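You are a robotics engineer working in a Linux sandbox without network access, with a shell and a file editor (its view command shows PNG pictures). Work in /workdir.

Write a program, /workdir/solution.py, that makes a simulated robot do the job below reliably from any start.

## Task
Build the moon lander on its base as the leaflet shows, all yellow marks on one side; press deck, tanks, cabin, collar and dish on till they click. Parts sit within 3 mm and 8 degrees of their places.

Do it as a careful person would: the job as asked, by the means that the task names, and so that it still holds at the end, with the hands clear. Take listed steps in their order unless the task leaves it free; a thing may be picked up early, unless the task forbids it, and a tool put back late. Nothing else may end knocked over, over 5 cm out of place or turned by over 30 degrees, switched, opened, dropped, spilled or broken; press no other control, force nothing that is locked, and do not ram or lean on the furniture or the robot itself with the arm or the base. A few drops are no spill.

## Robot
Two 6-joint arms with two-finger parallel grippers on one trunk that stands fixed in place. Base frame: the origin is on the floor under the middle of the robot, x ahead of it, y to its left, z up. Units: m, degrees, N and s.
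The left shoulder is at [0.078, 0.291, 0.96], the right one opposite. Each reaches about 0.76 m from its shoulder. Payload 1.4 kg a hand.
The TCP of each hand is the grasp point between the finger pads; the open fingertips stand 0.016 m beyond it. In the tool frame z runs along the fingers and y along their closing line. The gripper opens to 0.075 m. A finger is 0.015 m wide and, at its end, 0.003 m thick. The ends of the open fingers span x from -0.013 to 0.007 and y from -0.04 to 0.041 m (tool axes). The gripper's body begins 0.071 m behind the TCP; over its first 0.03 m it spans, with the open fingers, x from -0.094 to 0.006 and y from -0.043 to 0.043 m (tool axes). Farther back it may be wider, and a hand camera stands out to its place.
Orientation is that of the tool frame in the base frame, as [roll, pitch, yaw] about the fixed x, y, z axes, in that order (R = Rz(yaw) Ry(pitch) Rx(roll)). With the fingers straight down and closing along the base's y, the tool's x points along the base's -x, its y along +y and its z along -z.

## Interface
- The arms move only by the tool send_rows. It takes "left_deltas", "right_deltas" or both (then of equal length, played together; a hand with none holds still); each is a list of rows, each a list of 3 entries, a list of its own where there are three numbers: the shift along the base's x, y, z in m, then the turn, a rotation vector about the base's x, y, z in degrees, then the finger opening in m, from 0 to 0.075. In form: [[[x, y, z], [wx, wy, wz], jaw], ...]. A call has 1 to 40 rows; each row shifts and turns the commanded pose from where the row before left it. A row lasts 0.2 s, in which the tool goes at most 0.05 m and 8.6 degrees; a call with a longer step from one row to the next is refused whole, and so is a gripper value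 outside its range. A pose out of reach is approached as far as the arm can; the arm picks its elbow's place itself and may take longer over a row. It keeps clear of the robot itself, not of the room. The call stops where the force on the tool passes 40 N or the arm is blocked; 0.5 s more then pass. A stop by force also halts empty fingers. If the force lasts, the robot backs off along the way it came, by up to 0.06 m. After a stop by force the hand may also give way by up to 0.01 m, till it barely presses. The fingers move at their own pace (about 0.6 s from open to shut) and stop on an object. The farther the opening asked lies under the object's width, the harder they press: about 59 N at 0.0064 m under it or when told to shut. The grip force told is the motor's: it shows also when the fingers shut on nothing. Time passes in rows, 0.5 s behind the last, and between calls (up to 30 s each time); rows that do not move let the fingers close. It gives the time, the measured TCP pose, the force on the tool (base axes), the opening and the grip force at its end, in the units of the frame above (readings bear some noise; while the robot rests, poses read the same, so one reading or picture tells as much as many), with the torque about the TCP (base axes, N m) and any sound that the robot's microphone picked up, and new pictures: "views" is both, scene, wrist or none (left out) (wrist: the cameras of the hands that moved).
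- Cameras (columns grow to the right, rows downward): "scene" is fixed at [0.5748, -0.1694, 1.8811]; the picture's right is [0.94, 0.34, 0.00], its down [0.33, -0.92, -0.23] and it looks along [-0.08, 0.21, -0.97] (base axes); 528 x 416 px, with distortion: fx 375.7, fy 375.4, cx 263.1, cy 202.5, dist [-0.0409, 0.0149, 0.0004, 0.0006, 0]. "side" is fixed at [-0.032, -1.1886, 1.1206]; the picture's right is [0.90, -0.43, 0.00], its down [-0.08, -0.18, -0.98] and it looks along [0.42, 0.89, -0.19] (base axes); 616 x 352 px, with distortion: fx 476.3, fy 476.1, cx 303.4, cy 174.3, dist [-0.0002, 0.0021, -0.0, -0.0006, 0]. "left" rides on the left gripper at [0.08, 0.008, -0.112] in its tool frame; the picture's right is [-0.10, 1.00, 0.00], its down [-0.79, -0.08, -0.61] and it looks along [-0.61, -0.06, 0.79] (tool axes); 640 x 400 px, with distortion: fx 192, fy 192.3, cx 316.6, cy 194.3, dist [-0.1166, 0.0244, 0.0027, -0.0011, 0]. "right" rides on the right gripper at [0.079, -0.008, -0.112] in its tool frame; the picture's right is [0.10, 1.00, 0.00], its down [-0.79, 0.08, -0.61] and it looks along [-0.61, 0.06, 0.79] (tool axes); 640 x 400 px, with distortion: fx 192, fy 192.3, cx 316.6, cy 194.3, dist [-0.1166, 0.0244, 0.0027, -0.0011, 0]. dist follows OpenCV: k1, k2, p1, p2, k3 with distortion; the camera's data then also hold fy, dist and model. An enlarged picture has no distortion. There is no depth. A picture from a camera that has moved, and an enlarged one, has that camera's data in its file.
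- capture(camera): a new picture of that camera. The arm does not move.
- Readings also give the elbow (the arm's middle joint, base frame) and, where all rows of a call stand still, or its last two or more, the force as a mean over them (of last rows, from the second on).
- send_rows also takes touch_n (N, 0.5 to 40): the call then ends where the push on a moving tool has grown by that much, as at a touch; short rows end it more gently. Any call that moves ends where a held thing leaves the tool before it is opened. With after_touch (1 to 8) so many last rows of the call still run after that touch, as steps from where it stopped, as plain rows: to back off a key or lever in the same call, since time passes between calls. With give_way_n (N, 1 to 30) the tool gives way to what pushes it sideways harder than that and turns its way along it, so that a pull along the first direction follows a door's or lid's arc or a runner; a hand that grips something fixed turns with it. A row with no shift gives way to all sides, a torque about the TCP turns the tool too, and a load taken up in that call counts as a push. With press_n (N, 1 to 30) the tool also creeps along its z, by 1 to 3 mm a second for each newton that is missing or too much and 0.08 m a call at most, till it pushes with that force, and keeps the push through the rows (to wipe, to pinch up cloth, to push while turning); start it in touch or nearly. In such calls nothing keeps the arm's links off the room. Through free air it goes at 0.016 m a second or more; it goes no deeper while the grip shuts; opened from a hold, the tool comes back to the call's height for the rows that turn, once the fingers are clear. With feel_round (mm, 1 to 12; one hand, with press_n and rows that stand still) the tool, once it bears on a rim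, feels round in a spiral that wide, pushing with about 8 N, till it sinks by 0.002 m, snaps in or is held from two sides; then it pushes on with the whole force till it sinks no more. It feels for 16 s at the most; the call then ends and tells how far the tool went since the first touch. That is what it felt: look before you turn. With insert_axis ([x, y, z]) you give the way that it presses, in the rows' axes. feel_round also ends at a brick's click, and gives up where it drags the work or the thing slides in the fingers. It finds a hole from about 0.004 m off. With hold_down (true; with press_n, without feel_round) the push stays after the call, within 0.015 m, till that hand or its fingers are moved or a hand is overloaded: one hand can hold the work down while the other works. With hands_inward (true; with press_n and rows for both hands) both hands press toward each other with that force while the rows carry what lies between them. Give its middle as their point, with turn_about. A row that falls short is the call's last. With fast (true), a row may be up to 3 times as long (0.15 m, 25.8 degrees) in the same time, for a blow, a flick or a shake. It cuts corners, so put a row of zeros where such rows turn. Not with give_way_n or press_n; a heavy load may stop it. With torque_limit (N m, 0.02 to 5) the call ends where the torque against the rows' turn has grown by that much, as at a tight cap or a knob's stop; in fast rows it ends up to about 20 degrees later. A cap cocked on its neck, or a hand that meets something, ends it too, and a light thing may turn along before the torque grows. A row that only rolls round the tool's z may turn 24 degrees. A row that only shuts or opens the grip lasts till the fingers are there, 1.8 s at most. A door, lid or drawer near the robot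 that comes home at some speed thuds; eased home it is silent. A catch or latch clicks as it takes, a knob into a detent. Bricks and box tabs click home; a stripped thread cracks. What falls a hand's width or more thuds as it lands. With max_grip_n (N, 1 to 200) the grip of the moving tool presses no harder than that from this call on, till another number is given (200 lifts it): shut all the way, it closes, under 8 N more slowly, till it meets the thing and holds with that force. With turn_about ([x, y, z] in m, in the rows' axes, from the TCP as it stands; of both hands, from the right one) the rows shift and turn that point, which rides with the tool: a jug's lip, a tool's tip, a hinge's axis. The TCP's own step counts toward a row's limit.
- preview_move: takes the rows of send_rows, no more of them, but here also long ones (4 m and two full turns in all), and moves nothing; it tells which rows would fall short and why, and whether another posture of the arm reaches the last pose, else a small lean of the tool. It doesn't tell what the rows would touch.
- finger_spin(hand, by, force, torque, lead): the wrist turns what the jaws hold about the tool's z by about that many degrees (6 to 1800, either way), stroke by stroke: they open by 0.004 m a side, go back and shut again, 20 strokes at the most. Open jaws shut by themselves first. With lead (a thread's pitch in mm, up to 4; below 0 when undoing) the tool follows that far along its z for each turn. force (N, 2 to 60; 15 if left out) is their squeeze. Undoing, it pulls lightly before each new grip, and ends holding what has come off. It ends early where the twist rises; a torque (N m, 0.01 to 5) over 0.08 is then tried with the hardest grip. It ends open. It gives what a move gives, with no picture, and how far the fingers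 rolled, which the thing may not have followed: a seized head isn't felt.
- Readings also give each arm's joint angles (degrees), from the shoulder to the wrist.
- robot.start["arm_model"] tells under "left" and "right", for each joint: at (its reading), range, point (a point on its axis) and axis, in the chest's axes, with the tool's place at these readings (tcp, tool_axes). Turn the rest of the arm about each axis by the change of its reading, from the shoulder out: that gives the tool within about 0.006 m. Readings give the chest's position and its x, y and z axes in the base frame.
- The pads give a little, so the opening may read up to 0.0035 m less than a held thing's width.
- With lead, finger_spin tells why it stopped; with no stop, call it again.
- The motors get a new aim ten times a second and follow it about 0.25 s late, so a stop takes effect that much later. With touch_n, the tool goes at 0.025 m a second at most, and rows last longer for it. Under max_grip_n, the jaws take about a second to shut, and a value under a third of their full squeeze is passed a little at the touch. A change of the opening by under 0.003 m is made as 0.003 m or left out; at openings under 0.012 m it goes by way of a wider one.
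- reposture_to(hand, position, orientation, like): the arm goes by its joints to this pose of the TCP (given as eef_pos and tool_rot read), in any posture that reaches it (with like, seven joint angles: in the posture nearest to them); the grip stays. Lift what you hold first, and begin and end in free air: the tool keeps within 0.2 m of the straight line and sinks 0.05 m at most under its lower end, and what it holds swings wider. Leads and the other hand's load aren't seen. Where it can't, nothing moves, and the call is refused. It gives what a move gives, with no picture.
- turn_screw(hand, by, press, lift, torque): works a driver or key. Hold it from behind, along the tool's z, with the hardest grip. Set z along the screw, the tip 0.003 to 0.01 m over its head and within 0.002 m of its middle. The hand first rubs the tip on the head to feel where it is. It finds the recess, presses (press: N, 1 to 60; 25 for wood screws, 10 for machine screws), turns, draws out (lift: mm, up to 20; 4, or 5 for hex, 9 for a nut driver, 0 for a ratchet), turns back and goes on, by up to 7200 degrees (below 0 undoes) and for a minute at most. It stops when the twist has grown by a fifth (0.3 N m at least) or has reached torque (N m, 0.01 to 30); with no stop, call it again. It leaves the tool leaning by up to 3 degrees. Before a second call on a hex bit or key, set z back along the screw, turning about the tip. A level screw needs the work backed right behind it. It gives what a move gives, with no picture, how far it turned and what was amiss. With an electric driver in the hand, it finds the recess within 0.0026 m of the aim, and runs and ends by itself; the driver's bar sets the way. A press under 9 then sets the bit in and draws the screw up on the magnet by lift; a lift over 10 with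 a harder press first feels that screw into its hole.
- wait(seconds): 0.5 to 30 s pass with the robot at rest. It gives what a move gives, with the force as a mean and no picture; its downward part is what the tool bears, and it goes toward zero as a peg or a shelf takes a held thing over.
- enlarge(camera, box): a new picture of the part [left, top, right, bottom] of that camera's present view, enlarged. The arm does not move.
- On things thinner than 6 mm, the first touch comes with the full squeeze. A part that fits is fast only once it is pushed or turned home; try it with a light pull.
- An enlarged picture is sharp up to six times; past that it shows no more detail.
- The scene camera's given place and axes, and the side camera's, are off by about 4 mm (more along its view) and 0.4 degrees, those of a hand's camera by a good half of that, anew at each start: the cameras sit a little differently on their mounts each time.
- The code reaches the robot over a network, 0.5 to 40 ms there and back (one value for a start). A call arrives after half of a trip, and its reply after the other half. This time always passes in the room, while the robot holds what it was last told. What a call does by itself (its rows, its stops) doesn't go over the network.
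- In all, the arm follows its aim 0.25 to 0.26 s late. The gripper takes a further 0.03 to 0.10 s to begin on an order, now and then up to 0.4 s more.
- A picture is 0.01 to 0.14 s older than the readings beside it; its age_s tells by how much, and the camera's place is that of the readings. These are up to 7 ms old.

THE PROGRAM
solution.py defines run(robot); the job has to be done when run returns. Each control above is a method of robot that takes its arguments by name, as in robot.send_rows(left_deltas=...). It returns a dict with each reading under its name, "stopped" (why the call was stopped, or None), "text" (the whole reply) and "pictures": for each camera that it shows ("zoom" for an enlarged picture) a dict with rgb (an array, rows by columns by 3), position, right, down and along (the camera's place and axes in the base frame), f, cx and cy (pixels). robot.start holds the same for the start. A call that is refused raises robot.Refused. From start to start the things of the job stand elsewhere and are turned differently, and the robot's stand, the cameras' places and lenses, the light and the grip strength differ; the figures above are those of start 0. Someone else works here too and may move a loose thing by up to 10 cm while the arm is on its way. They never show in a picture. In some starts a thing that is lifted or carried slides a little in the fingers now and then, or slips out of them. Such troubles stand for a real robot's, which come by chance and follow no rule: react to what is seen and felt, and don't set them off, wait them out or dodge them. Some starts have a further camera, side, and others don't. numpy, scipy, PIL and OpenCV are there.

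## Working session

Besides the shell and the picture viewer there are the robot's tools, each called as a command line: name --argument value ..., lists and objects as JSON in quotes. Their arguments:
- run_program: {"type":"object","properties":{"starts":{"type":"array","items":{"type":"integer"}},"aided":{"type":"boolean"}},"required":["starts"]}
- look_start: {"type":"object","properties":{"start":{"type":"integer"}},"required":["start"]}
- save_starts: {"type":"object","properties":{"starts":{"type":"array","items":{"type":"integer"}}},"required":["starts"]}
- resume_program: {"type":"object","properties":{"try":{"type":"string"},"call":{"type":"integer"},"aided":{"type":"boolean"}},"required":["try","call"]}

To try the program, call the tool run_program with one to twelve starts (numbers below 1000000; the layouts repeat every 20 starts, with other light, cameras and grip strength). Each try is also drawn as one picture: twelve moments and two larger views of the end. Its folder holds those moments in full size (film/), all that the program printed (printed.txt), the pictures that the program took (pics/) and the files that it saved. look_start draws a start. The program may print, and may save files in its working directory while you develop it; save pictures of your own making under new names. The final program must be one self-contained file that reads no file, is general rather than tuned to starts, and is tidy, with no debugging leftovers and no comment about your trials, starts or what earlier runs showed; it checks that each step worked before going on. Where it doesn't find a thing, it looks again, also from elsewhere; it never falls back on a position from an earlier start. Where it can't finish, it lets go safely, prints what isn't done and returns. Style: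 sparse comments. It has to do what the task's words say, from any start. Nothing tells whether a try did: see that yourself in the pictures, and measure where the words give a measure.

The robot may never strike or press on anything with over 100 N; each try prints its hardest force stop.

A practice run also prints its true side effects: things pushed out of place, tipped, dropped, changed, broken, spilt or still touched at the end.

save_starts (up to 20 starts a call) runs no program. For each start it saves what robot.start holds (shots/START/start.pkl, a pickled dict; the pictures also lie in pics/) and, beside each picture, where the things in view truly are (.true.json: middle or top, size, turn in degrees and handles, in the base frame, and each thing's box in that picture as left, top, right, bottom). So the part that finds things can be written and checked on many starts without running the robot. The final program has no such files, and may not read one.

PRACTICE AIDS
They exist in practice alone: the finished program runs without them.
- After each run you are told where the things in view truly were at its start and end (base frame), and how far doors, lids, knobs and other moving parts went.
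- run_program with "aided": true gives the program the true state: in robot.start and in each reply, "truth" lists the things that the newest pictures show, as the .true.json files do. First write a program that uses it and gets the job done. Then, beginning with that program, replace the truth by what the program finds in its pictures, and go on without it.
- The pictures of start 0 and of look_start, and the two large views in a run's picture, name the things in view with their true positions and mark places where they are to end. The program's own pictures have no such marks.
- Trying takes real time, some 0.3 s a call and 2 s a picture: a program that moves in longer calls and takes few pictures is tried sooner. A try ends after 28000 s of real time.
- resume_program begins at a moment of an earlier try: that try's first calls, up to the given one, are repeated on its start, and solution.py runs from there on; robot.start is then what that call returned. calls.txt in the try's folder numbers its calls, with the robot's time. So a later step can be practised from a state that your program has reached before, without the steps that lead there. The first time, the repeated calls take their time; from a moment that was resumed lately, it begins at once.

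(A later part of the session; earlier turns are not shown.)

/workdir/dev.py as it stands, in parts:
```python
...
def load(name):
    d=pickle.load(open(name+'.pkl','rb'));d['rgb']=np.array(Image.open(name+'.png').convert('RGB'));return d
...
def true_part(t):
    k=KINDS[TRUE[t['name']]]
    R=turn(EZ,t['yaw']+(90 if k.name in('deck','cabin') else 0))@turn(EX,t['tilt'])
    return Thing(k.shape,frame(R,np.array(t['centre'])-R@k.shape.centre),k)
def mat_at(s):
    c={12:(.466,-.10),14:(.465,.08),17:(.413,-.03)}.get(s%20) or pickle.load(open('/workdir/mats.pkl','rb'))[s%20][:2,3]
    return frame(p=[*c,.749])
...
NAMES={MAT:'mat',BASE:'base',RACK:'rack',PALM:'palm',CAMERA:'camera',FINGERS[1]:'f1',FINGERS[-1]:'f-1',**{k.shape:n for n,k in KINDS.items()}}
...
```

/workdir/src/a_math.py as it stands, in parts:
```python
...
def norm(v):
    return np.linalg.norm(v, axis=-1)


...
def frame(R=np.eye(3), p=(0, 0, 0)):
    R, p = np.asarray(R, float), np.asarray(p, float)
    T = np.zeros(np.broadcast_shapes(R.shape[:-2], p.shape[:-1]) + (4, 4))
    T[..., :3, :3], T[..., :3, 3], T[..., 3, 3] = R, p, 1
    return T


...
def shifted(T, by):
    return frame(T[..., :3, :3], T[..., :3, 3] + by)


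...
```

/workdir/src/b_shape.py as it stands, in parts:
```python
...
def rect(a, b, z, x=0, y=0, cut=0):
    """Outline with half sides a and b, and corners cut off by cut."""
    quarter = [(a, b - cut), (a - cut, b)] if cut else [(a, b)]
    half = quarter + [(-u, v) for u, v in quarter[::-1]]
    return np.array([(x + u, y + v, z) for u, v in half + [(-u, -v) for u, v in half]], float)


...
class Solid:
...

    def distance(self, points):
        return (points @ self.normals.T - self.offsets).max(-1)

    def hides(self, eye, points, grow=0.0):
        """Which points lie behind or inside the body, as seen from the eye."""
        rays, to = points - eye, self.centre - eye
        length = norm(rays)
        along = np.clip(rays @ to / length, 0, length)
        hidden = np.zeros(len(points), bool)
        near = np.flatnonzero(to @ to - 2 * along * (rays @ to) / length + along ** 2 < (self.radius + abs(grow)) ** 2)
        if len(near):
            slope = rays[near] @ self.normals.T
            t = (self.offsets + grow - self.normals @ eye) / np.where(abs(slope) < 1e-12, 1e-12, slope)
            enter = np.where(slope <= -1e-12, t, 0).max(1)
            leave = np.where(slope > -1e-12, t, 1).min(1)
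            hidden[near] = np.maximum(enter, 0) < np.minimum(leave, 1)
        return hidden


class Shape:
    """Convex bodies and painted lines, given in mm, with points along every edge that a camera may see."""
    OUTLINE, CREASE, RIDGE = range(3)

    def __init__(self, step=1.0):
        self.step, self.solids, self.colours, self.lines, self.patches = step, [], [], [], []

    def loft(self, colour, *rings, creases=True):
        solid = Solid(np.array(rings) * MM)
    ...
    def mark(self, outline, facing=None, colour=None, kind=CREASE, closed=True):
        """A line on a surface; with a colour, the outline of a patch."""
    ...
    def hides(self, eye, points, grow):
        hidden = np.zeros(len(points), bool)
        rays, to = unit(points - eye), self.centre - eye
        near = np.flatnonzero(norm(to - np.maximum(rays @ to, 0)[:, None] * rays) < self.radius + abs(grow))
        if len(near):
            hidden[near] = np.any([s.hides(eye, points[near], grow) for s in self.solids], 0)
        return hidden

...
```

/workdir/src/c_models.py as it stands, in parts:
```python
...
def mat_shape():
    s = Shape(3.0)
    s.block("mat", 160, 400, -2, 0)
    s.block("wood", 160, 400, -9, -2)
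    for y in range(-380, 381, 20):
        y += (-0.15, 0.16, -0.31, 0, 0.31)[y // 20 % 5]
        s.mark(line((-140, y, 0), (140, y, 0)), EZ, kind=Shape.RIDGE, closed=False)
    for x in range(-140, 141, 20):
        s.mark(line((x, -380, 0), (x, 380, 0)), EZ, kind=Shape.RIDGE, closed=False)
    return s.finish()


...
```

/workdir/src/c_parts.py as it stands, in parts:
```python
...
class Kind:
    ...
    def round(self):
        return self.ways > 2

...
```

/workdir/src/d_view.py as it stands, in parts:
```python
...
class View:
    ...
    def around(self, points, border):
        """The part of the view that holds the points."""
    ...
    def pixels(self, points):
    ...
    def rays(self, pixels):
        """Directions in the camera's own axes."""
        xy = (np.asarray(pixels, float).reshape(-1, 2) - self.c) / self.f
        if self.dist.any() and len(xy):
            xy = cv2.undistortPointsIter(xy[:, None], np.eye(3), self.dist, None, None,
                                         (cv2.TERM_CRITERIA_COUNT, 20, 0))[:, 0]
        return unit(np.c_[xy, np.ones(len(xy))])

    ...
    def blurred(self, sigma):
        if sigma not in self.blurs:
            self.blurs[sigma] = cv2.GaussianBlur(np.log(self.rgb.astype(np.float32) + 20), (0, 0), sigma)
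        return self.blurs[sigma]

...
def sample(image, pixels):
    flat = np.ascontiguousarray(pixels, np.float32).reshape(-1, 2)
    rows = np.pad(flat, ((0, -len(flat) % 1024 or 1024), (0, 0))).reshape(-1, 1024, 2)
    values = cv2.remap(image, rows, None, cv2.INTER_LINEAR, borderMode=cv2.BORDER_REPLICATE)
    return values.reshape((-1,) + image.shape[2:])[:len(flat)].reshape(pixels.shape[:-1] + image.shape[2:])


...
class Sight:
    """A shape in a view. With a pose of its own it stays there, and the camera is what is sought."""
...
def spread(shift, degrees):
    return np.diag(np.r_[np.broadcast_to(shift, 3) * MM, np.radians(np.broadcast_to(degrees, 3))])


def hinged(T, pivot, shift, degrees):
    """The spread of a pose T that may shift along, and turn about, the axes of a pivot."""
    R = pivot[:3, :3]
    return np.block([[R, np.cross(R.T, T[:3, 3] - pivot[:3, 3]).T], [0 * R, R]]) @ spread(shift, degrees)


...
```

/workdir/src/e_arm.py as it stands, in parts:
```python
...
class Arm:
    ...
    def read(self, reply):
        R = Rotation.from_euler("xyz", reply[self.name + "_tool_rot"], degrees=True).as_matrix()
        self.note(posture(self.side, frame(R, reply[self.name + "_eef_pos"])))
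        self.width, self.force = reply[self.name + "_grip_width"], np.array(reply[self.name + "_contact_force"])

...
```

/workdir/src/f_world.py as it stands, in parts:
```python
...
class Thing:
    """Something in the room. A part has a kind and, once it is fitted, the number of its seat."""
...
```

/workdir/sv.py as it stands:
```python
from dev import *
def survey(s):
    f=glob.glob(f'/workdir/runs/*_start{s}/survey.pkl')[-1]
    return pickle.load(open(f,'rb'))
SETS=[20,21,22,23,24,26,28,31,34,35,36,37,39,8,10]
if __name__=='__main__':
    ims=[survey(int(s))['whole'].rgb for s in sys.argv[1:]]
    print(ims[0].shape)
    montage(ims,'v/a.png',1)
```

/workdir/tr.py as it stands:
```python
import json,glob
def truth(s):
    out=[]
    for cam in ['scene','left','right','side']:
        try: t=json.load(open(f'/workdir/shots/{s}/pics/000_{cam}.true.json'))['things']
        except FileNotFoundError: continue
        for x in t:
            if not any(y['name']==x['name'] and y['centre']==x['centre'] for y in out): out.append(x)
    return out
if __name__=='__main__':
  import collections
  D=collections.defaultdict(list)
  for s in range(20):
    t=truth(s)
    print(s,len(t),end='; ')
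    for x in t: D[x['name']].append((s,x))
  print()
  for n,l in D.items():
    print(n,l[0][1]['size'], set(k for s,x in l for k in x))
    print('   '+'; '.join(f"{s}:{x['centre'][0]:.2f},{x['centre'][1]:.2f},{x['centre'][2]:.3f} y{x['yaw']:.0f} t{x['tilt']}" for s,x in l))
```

View /workdir/v/a.png

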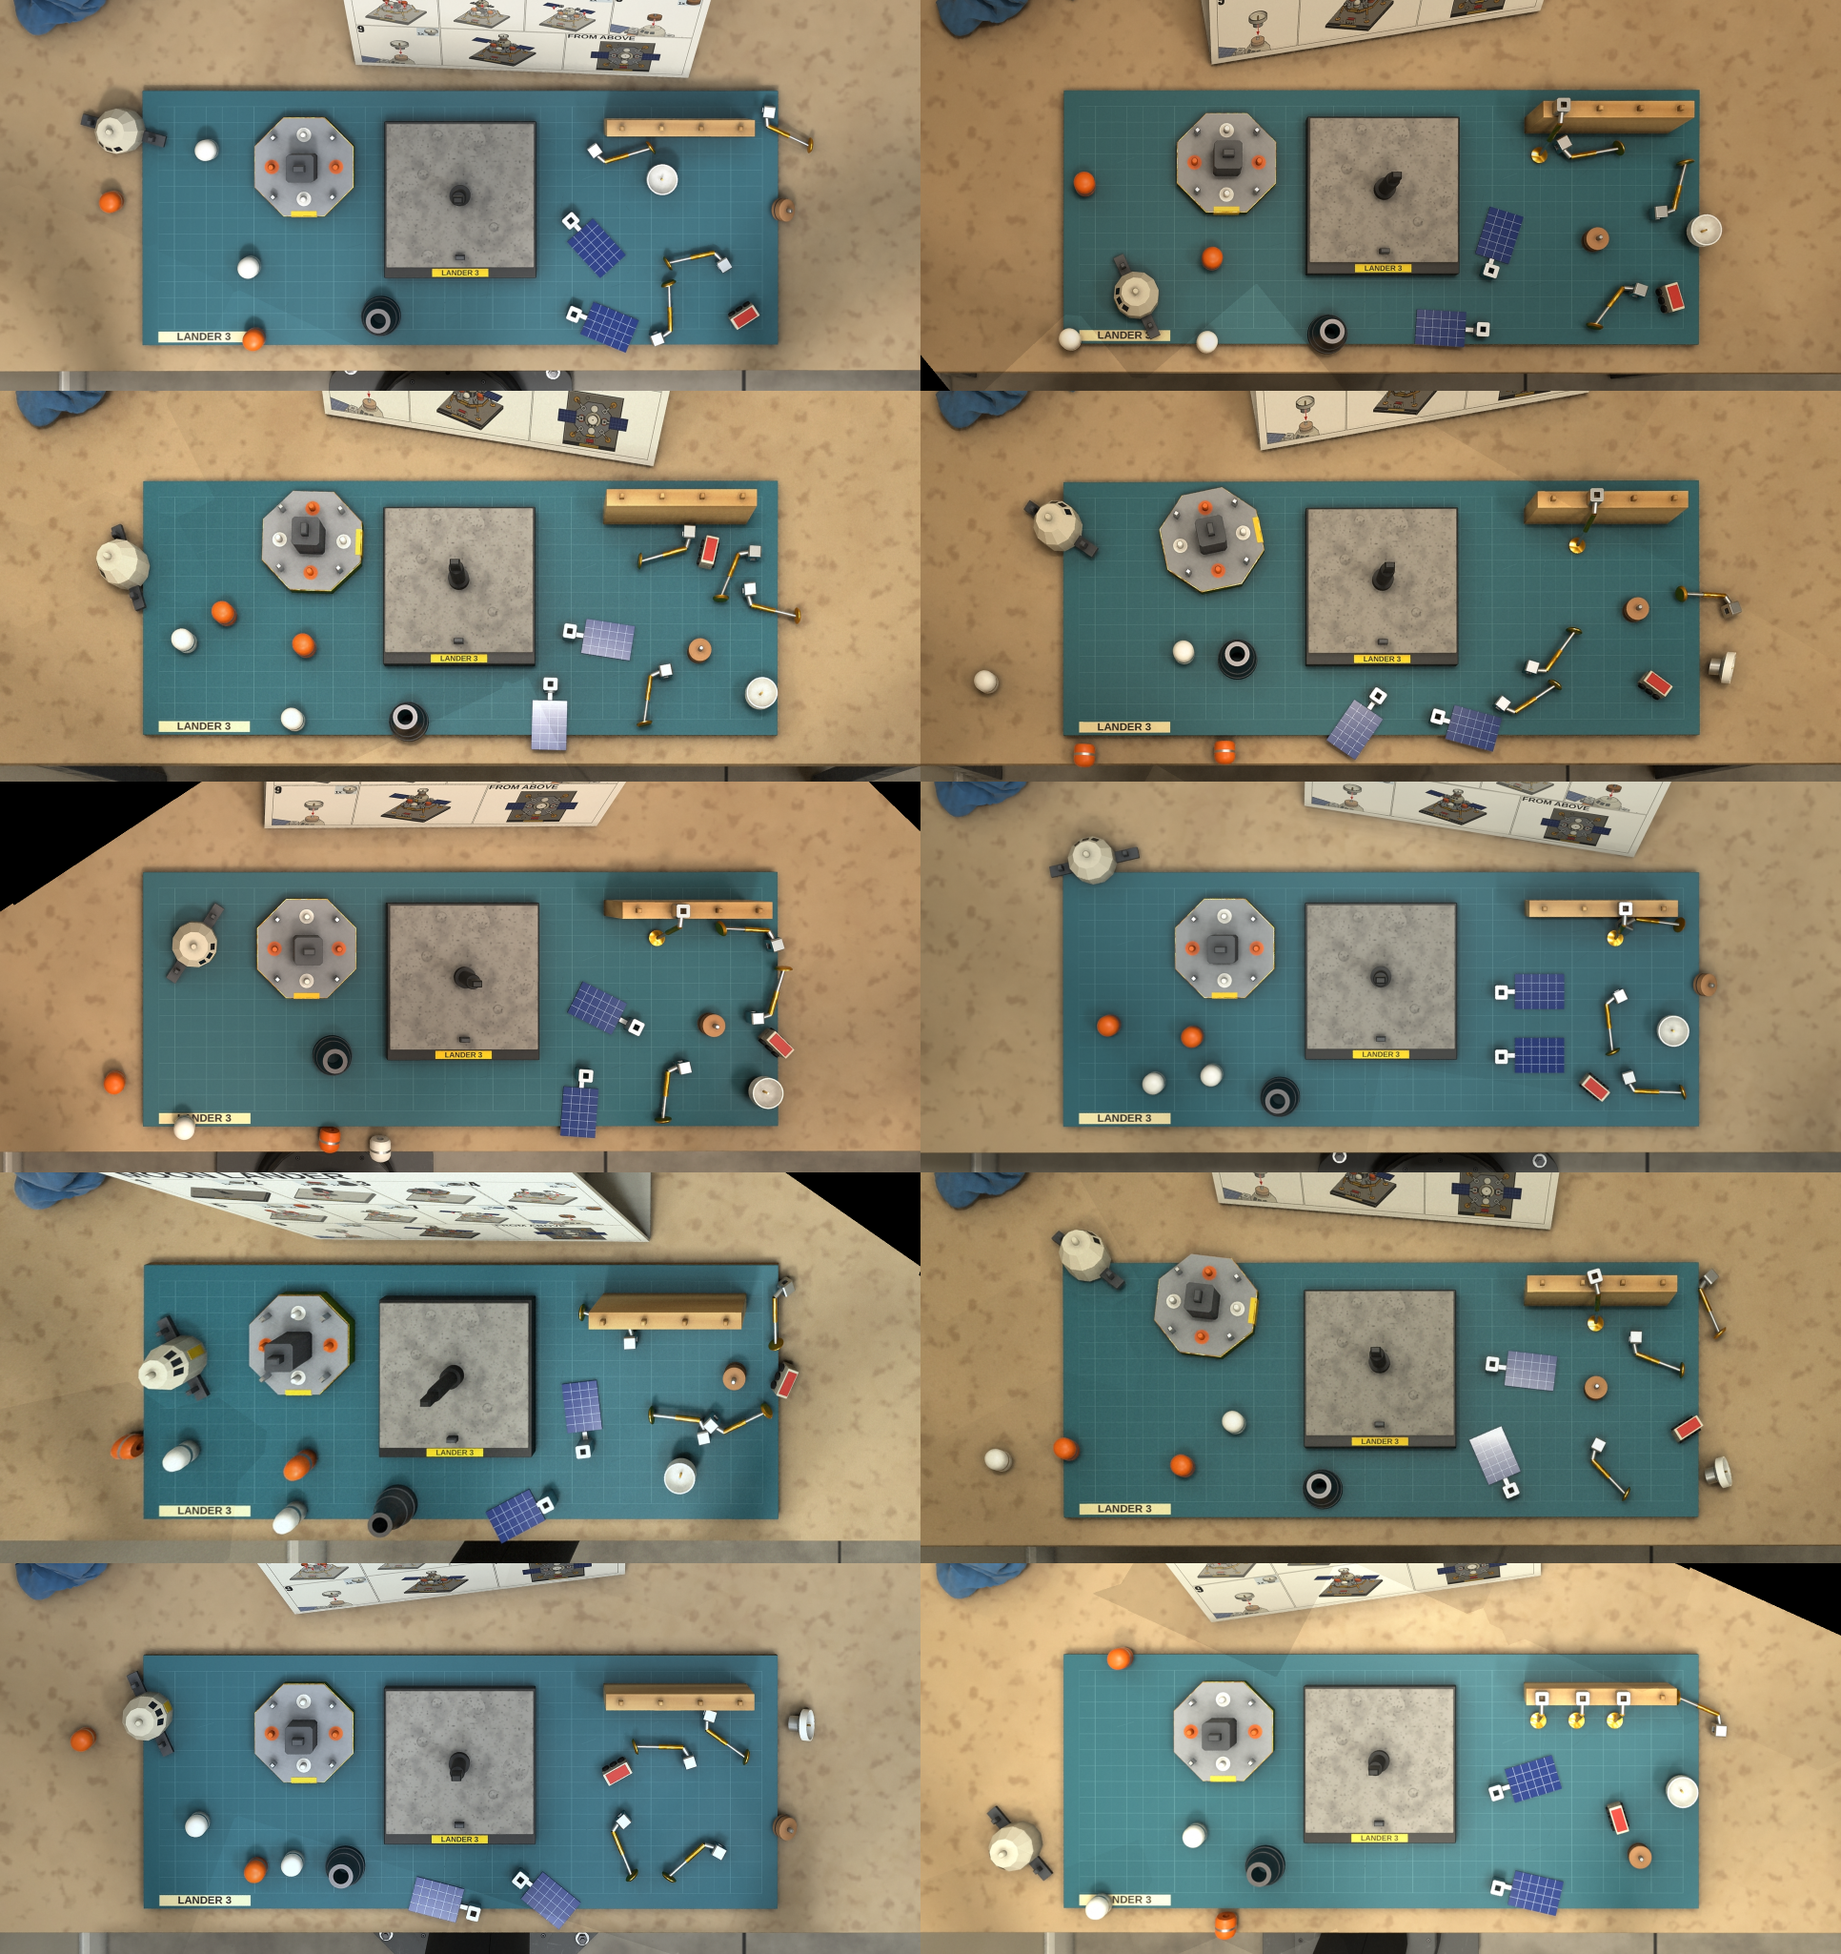

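```bash
cd /workdir; python - <<'E'
import re
p='src/b_shape.py';s=open(p).read()
old=s[s.index("    def hides(self, eye, points, grow=0.0):"):s.index("class Shape:")]
new='''    def entry(self, eye, rays, grow=0.0):
        """After what multiple of each ray from the eye it enters the body; infinite if it passes by."""
        to, length = self.centre - eye, norm(rays)
        entry = np.full(len(rays), np.inf)
        near = np.flatnonzero(to @ to - np.maximum(rays @ to / length, 0) ** 2 < (self.radius + abs(grow)) ** 2)
        if len(near):
            slope = rays[near] @ self.normals.T
            t = (self.offsets + grow - self.normals @ eye) / np.where(abs(slope) < 1e-12, 1e-12, slope)
            enter = np.where(slope <= -1e-12, t, 0).max(1, initial=0)
            entry[near] = np.where(enter < np.where(slope > -1e-12, t, np.inf).min(1), enter, np.inf)
        return entry


'''
s=s.replace(old,new)
s=s.replace("np.any([s.hides(eye, points[near], grow) for s in self.solids], 0)","np.any([s.entry(eye, points[near] - eye, grow) < 1 for s in self.solids], 0)")
s=s.replace('''    def distance(self, points):
        return np.min([s.distance''','''    def cast(self, eye, rays):
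        """Where the rays from the eye meet the shape, as multiples of them, and its colour there."""
        entries = np.array([s.entry(eye, rays) for s in self.solids])
        depth, colours = entries.min(0), np.array(self.colours, object)[entries.argmin(0)]
        points = eye + rays * np.minimum(depth, 9)[:, None]
        for colour, outline, facing in self.patches:
            inward = np.cross(facing, np.roll(outline, -1, 0) - outline)
            sides = points @ inward.T - (outline * inward).sum(1)
            colours[(abs((points - outline[0]) @ facing) < MM) & (abs(np.sign(sides).sum(1)) == len(outline))] = colour
        return depth, colours

    def distance(self, points):
        return np.min([s.distance''')
open(p,'w').write(s)
p='src/c_models.py';s=open(p).read()
s=s.replace('''(x, 380, 0)), EZ, kind=Shape.RIDGE, closed=False)
''','''(x, 380, 0)), EZ, kind=Shape.RIDGE, closed=False)
    s.mark(rect(6.7, 57.4, 0, -149.6, 323.2), EZ, "label")
''')
open(p,'w').write(s)
E
cat > cs.py <<'E'
from sv import *
from tr import truth
import collections
D=collections.defaultdict(list)
for s in SETS:
    d=survey(s);whole,mat=d['whole'],d['mat']
    fx=[Thing(MAT,mat),Thing(BASE,mat@frame(p=[.03,0,0])),Thing(RACK,mat@frame(p=[.115,-.27,0]))]
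    f=fit([Sight(whole,t.shape,[],t.T) for t in fx],whole.T,spread(6,.4));whole.T=f.T
    shift=mat[:3,3]-mat_at(s)[:3,3];parts=[]
    for t in truth(s%20):
        p=true_part(t)
        if t['tilt']>1 and not(p.kind.name=='leg' and abs(t['centre'][2]-.758)<.001): continue
        p.T=shifted(p.T,shift);f=fit([Sight(whole.around(p.corners,50),p.shape)],p.T,hinged(p.T,frame(p=p.centre),[6,6,.5],[.5,.5,3]));p.T=f.T
        if f.score>.35: parts.append(p)
    L=whole.blurred(0.8);row={}
    for t in fx+parts:
        uv=whole.pixels(t.corners);st=1 if t.kind else 4
        g=np.stack(np.meshgrid(np.arange(uv[:,0].min(),uv[:,0].max(),st),np.arange(uv[:,1].min(),uv[:,1].max(),st)),-1)
        T=inv(t.T)@whole.T;dep,col=t.shape.cast(T[:3,3],whole.rays(g)@T[:3,:3].T);col[~np.isfinite(dep)]=''
        col=col.reshape(g.shape[:2]);v=sample(L,g)
        for c in set(col.ravel())-{''}:
            m=cv2.erode((col==c).astype(np.uint8),np.ones((2,2)))>0
            if m.sum()>3: row.setdefault((c,NAMES[t.shape]),[]).append(v[m])
    row={k:np.vstack(v) for k,v in row.items()}
    row['table','t']=np.vstack([L[300:800:4,20:280:4].reshape(-1,3),L[200:800:4,1660:1900:4].reshape(-1,3)])
    m,tb,mo=(np.median(row[k],0) for k in(('mat','mat'),('table','t'),('moon','base')))
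    print(s,len(parts),'mat',np.exp(m)-20,'table',np.exp(tb)-20,'moon',np.exp(mo)-20,'mat-moon',m-mo,'tab-moon',tb-mo)
    for k,v in row.items(): D[k].append((s,v.astype(np.float16),m,tb,mo))
pickle.dump(dict(D),open('cols.pkl','wb'))
E
time python cs.py
```

```text
Traceback (most recent call last):
  File "/workdir/cs.py", line 8, in <module>
    f=fit([Sight(whole,t.shape,[],t.T) for t in fx],whole.T,spread(6,.4));whole.T=f.T
  File "/workdir/src/d_view.py", line 267, in fit
    fits = [refine(sights, X, prior, root) for X in search(sights, prior, root, keep)]
                                                    ~~~~~~^^^^^^^^^^^^^^^^^^^^^^^^^^^
  File "/workdir/src/d_view.py", line 216, in search
    flows = [(s.view,) + s.flow(X, 160) for s in sights]
                         ~~~~~~^^^^^^^^
  File "/workdir/src/d_view.py", line 194, in flow
    k, uv, normal = self.edges(X)
                    ~~~~~~~~~~^^^
  File "/workdir/src/d_view.py", line 183, in edges
    return visible_edges(self.view, self.shape, self.place(X), self.others, self.spacing)
  File "/workdir/src/d_view.py", line 106, in visible_edges
    for other, U, grow in [*others, *((other, view.T @ U, grow) for other, U, grow in view.riders)]:
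                                                                                      ^^^^^^^^^^^
AttributeError: 'View' object has no attribute 'riders'

real	0m0.603s
user	0m0.391s
sys	0m0.061s
```

```bash
cd /workdir; sed -i "s/    return pickle.load(open(f,'rb'))/    d=pickle.load(open(f,'rb'));d['whole'].riders=[];d['wide'].riders=[];return d/" sv.py; time python cs.py
cat > cs2.py <<'E'
from dev import *
D=pickle.load(open('cols.pkl','rb'))
def feat(v): return np.stack([v.mean(-1),v[...,0]-v[...,1],v[...,2]-v[...,1]],-1)
for k in sorted(D):
    F=[feat(v.astype(float)-(m+tb)/2) for s,v,m,tb,mo in D[k]]
    med=np.array([np.median(f,0) for f in F]);A=np.vstack([f[np.random.randint(len(f),size=500)] for f in F])
    print(f'{k[0]:7s}{k[1]:12s}',np.round(np.median(med,0),2),'between',np.round(med.std(0),2),'p10',np.round(np.percentile(A,10,0),2),'p90',np.round(np.percentile(A,90,0),2))
E
python cs2.py
```

```text
20 14 mat [52.4899 90.35   94.0085] table [144.4178 124.8654  89.4462] moon [137.8651 137.0614 123.1817] mat-moon [-0.7783 -0.353  -0.2278] tab-moon [ 0.0407 -0.0808 -0.2687]
21 13 mat [ 69.0448 115.5768 127.0537] table [160.2243 138.0317 107.0075] moon [142.6487 140.5104 134.2886] mat-moon [-0.6025 -0.1688 -0.048 ] tab-moon [ 0.1026 -0.0156 -0.1946]
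22 16 mat [61.4717 94.0228 92.2663] table [164.2275 129.2403  87.3744] moon [149.8862 134.7459 113.8092] mat-moon [-0.7349 -0.3054 -0.1755] tab-moon [ 0.081  -0.0362 -0.2201]
23 13 mat [ 73.1962 119.4906 124.1819] table [196.0777 162.6998 116.682 ] moon [172.1299 162.316  145.8397] mat-moon [-0.7235 -0.2677 -0.1399] tab-moon [ 0.1175  0.0021 -0.1934]
24 11 mat [ 64.9472 101.8542 100.3183] table [170.9108 136.0829  92.2613] moon [162.7057 148.3606 126.0449] mat-moon [-0.7658 -0.3233 -0.1938] tab-moon [ 0.0439 -0.0757 -0.2631]
26 14 mat [ 70.2046 108.5851 110.485 ] table [179.5663 143.1725 102.6784] moon [153.0074 138.4501 121.9767] mat-moon [-0.6513 -0.2088 -0.0844] tab-moon [ 0.1428  0.0294 -0.1461]
28 14 mat [56.0281 94.2973 95.7807] table [158.0878 130.4693  90.9155] moon [137.2143 130.4948 114.0336] mat-moon [-0.7265 -0.2751 -0.1464] tab-moon [ 0.1247 -0.0002 -0.1893]
31 13 mat [ 66.1061 106.543  113.0611] table [164.4768 140.441  103.8215] moon [156.4661 152.3704 139.747 ] mat-moon [-0.7175 -0.3091 -0.1828] tab-moon [ 0.0444 -0.0717 -0.2548]
34 13 mat [ 60.6446 101.9758 113.6459] table [164.1854 142.134  110.6735] moon [150.433  149.2317 144.0263] mat-moon [-0.7483 -0.3274 -0.2048] tab-moon [ 0.0776 -0.0428 -0.2273]
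35 13 mat [ 65.4771 112.93   122.2334] table [173.2289 151.1013 113.1289] moon [156.3061 156.2466 145.7041] mat-moon [-0.724  -0.2821 -0.1527] tab-moon [ 0.0917 -0.0296 -0.2189]
36 13 mat [ 63.6808 103.4697 103.7389] table [168.5237 140.5174  97.4137] moon [148.6109 141.8259 122.8087] mat-moon [-0.7006 -0.2705 -0.1433] tab-moon [ 0.1116 -0.0081 -0.1958]
37 11 mat [ 66.669  113.9664 129.1553] table [171.5918 151.5578 119.65  ] moon [151.984  153.5645 150.3439] mat-moon [-0.6853 -0.259  -0.1328] tab-moon [ 0.108  -0.0116 -0.1987]
39 14 mat [ 88.6352 140.2545 144.6029] table [214.4714 182.4825 131.6543] moon [200.2208 192.3759 171.609 ] mat-moon [-0.7066 -0.2816 -0.1519] tab-moon [ 0.0627 -0.0477 -0.2339]
8 14 mat [61.2747 98.0527 96.5349] table [153.6571 128.5565  88.6629] moon [137.8622 130.7049 110.9338] mat-moon [-0.6639 -0.2442 -0.1165] tab-moon [ 0.0954 -0.0144 -0.1864]
10 14 mat [ 87.5835 132.9742 132.2446] table [216.113  175.4914 123.0714] moon [196.1148 180.0165 154.7854] mat-moon [-0.6975 -0.2681 -0.1381] tab-moon [ 0.0885 -0.0229 -0.2002]
blue   wing         [-0.22 -0.02  0.51] between [0.24 0.06 0.13] p10 [-0.37 -0.09  0.23] p90 [0.38 0.1  0.63]
chrome collar       [-0.    0.22 -0.02] between [0.15 0.02 0.03] p10 [-0.37  0.12 -0.18] p90 [0.59 0.36 0.11]
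chrome deck         [-0.04  0.1   0.1 ] between [0.15 0.01 0.01] p10 [-0.24  0.08  0.08] p90 [0.63 0.12 0.13]
chrome dish         [-1.02  0.    0.05] between [0.25 0.05 0.01] p10 [-1.39 -0.1   0.03] p90 [-0.55  0.08  0.09]
chrome leg          [0.36 0.1  0.1 ] between [0.12 0.01 0.02] p10 [-0.58 -0.07 -0.  ] p90 [0.69 0.17 0.15]
chrome wing         [0.56 0.1  0.13] between [0.27 0.09 0.03] p10 [-0.71 -0.21  0.08] p90 [0.73 0.12 0.17]
copper collar       [ 0.11  0.4  -0.22] between [0.04 0.01 0.  ] p10 [-0.69  0.31 -0.24] p90 [ 0.17  0.41 -0.13]
cream  cabin        [ 0.33  0.16 -0.03] between [0.02 0.01 0.01] p10 [-0.11  0.14 -0.07] p90 [ 0.51  0.19 -0.01]
dark   base         [-0.47  0.13  0.08] between [0.13 0.01 0.01] p10 [-0.95 -0.03  0.05] p90 [-0.3   0.15  0.12]
dark   bell         [-0.8  -0.03  0.14] between [0.06 0.08 0.01] p10 [-1.15 -0.17  0.08] p90 [0.17 0.16 0.17]
dark   cabin        [-0.59  0.11  0.11] between [0.12 0.01 0.  ] p10 [-1.01  0.05  0.05] p90 [-0.27  0.14  0.13]
dark   deck         [-0.18  0.11  0.11] between [0.13 0.01 0.  ] p10 [-0.68  0.1   0.09] p90 [-0.12  0.13  0.12]
dark   rover        [-1.17  0.11  0.07] between [0.17 0.01 0.02] p10 [-1.39 -0.02  0.01] p90 [-0.77  0.15  0.12]
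gold   deck         [-0.8  -0.01 -0.33] between [0.28 0.08 0.1 ] p10 [-1.03 -0.18 -0.62] p90 [-0.1   0.23 -0.07]
gold   leg          [-0.4   0.28 -0.66] between [0.19 0.05 0.07] p10 [-0.89 -0.02 -0.99] p90 [ 0.33  0.41 -0.24]
grey   deck         [0.26 0.12 0.1 ] between [0.03 0.01 0.  ] p10 [0.09 0.11 0.08] p90 [0.32 0.13 0.1 ]
label  mat          [ 0.42  0.16 -0.13] between [0.06 0.03 0.05] p10 [-0.24  0.08 -0.17] p90 [ 0.59  0.2  -0.02]
mat    mat          [-0.16 -0.26  0.15] between [0.02 0.01 0.  ] p10 [-0.35 -0.33  0.03] p90 [0.24 0.16 0.17]
moon   base         [0.21 0.16 0.03] between [0.03 0.01 0.  ] p10 [0.12 0.15 0.02] p90 [0.28 0.17 0.04]
orange deck         [-0.07  0.75 -0.39] between [0.06 0.03 0.08] p10 [-0.39  0.63 -0.62] p90 [ 0.07  0.83 -0.25]
orange orange tank  [-0.22  0.81 -0.69] between [0.05 0.06 0.05] p10 [-0.49  0.5  -0.87] p90 [ 0.07  0.86 -0.18]
red    rover        [-0.08  0.99  0.01] between [0.07 0.06 0.01] p10 [-0.21  0.79 -0.02] p90 [0.02 1.07 0.03]
table  t            [ 0.16  0.27 -0.15] between [0.02 0.01 0.  ] p10 [ 0.03  0.26 -0.17] p90 [ 0.25  0.29 -0.14]
white  deck         [0.52 0.13 0.05] between [0.03 0.01 0.02] p10 [0.31 0.11 0.03] p90 [0.65 0.15 0.09]
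white  dish         [0.51 0.13 0.04] between [0.05 0.02 0.02] p10 [0.32 0.1  0.02] p90 [0.61 0.15 0.09]
white  rover        [ 0.15  0.15 -0.01] between [0.22 0.01 0.01] p10 [-0.41  0.1  -0.04] p90 [0.51 0.24 0.03]
white  white tank   [0.53 0.13 0.04] between [0.2  0.15 0.17] p10 [-0.14  0.08 -0.04] p90 [0.69 0.2  0.1 ]
wood   rack         [ 0.17  0.32 -0.27] between [0.18 0.02 0.02] p10 [-0.39  0.25 -0.31] p90 [ 0.33  0.37 -0.18]
yellow base         [ 0.18  0.22 -0.79] between [0.09 0.05 0.1 ] p10 [-0.24  0.14 -1.12] p90 [ 0.28  0.29 -0.59]
yellow cabin        [-0.41  0.3  -1.05] between [0.14 0.04 0.23] p10 [-0.53  0.25 -1.23] p90 [-0.11  0.37 -0.51]
yellow deck         [ 0.25  0.25 -0.96] between [0.04 0.06 0.12] p10 [ 0.19  0.12 -1.08] p90 [ 0.32  0.31 -0.72]
real	0m11.898s
user	0m11.429s
sys	0m0.265s
```

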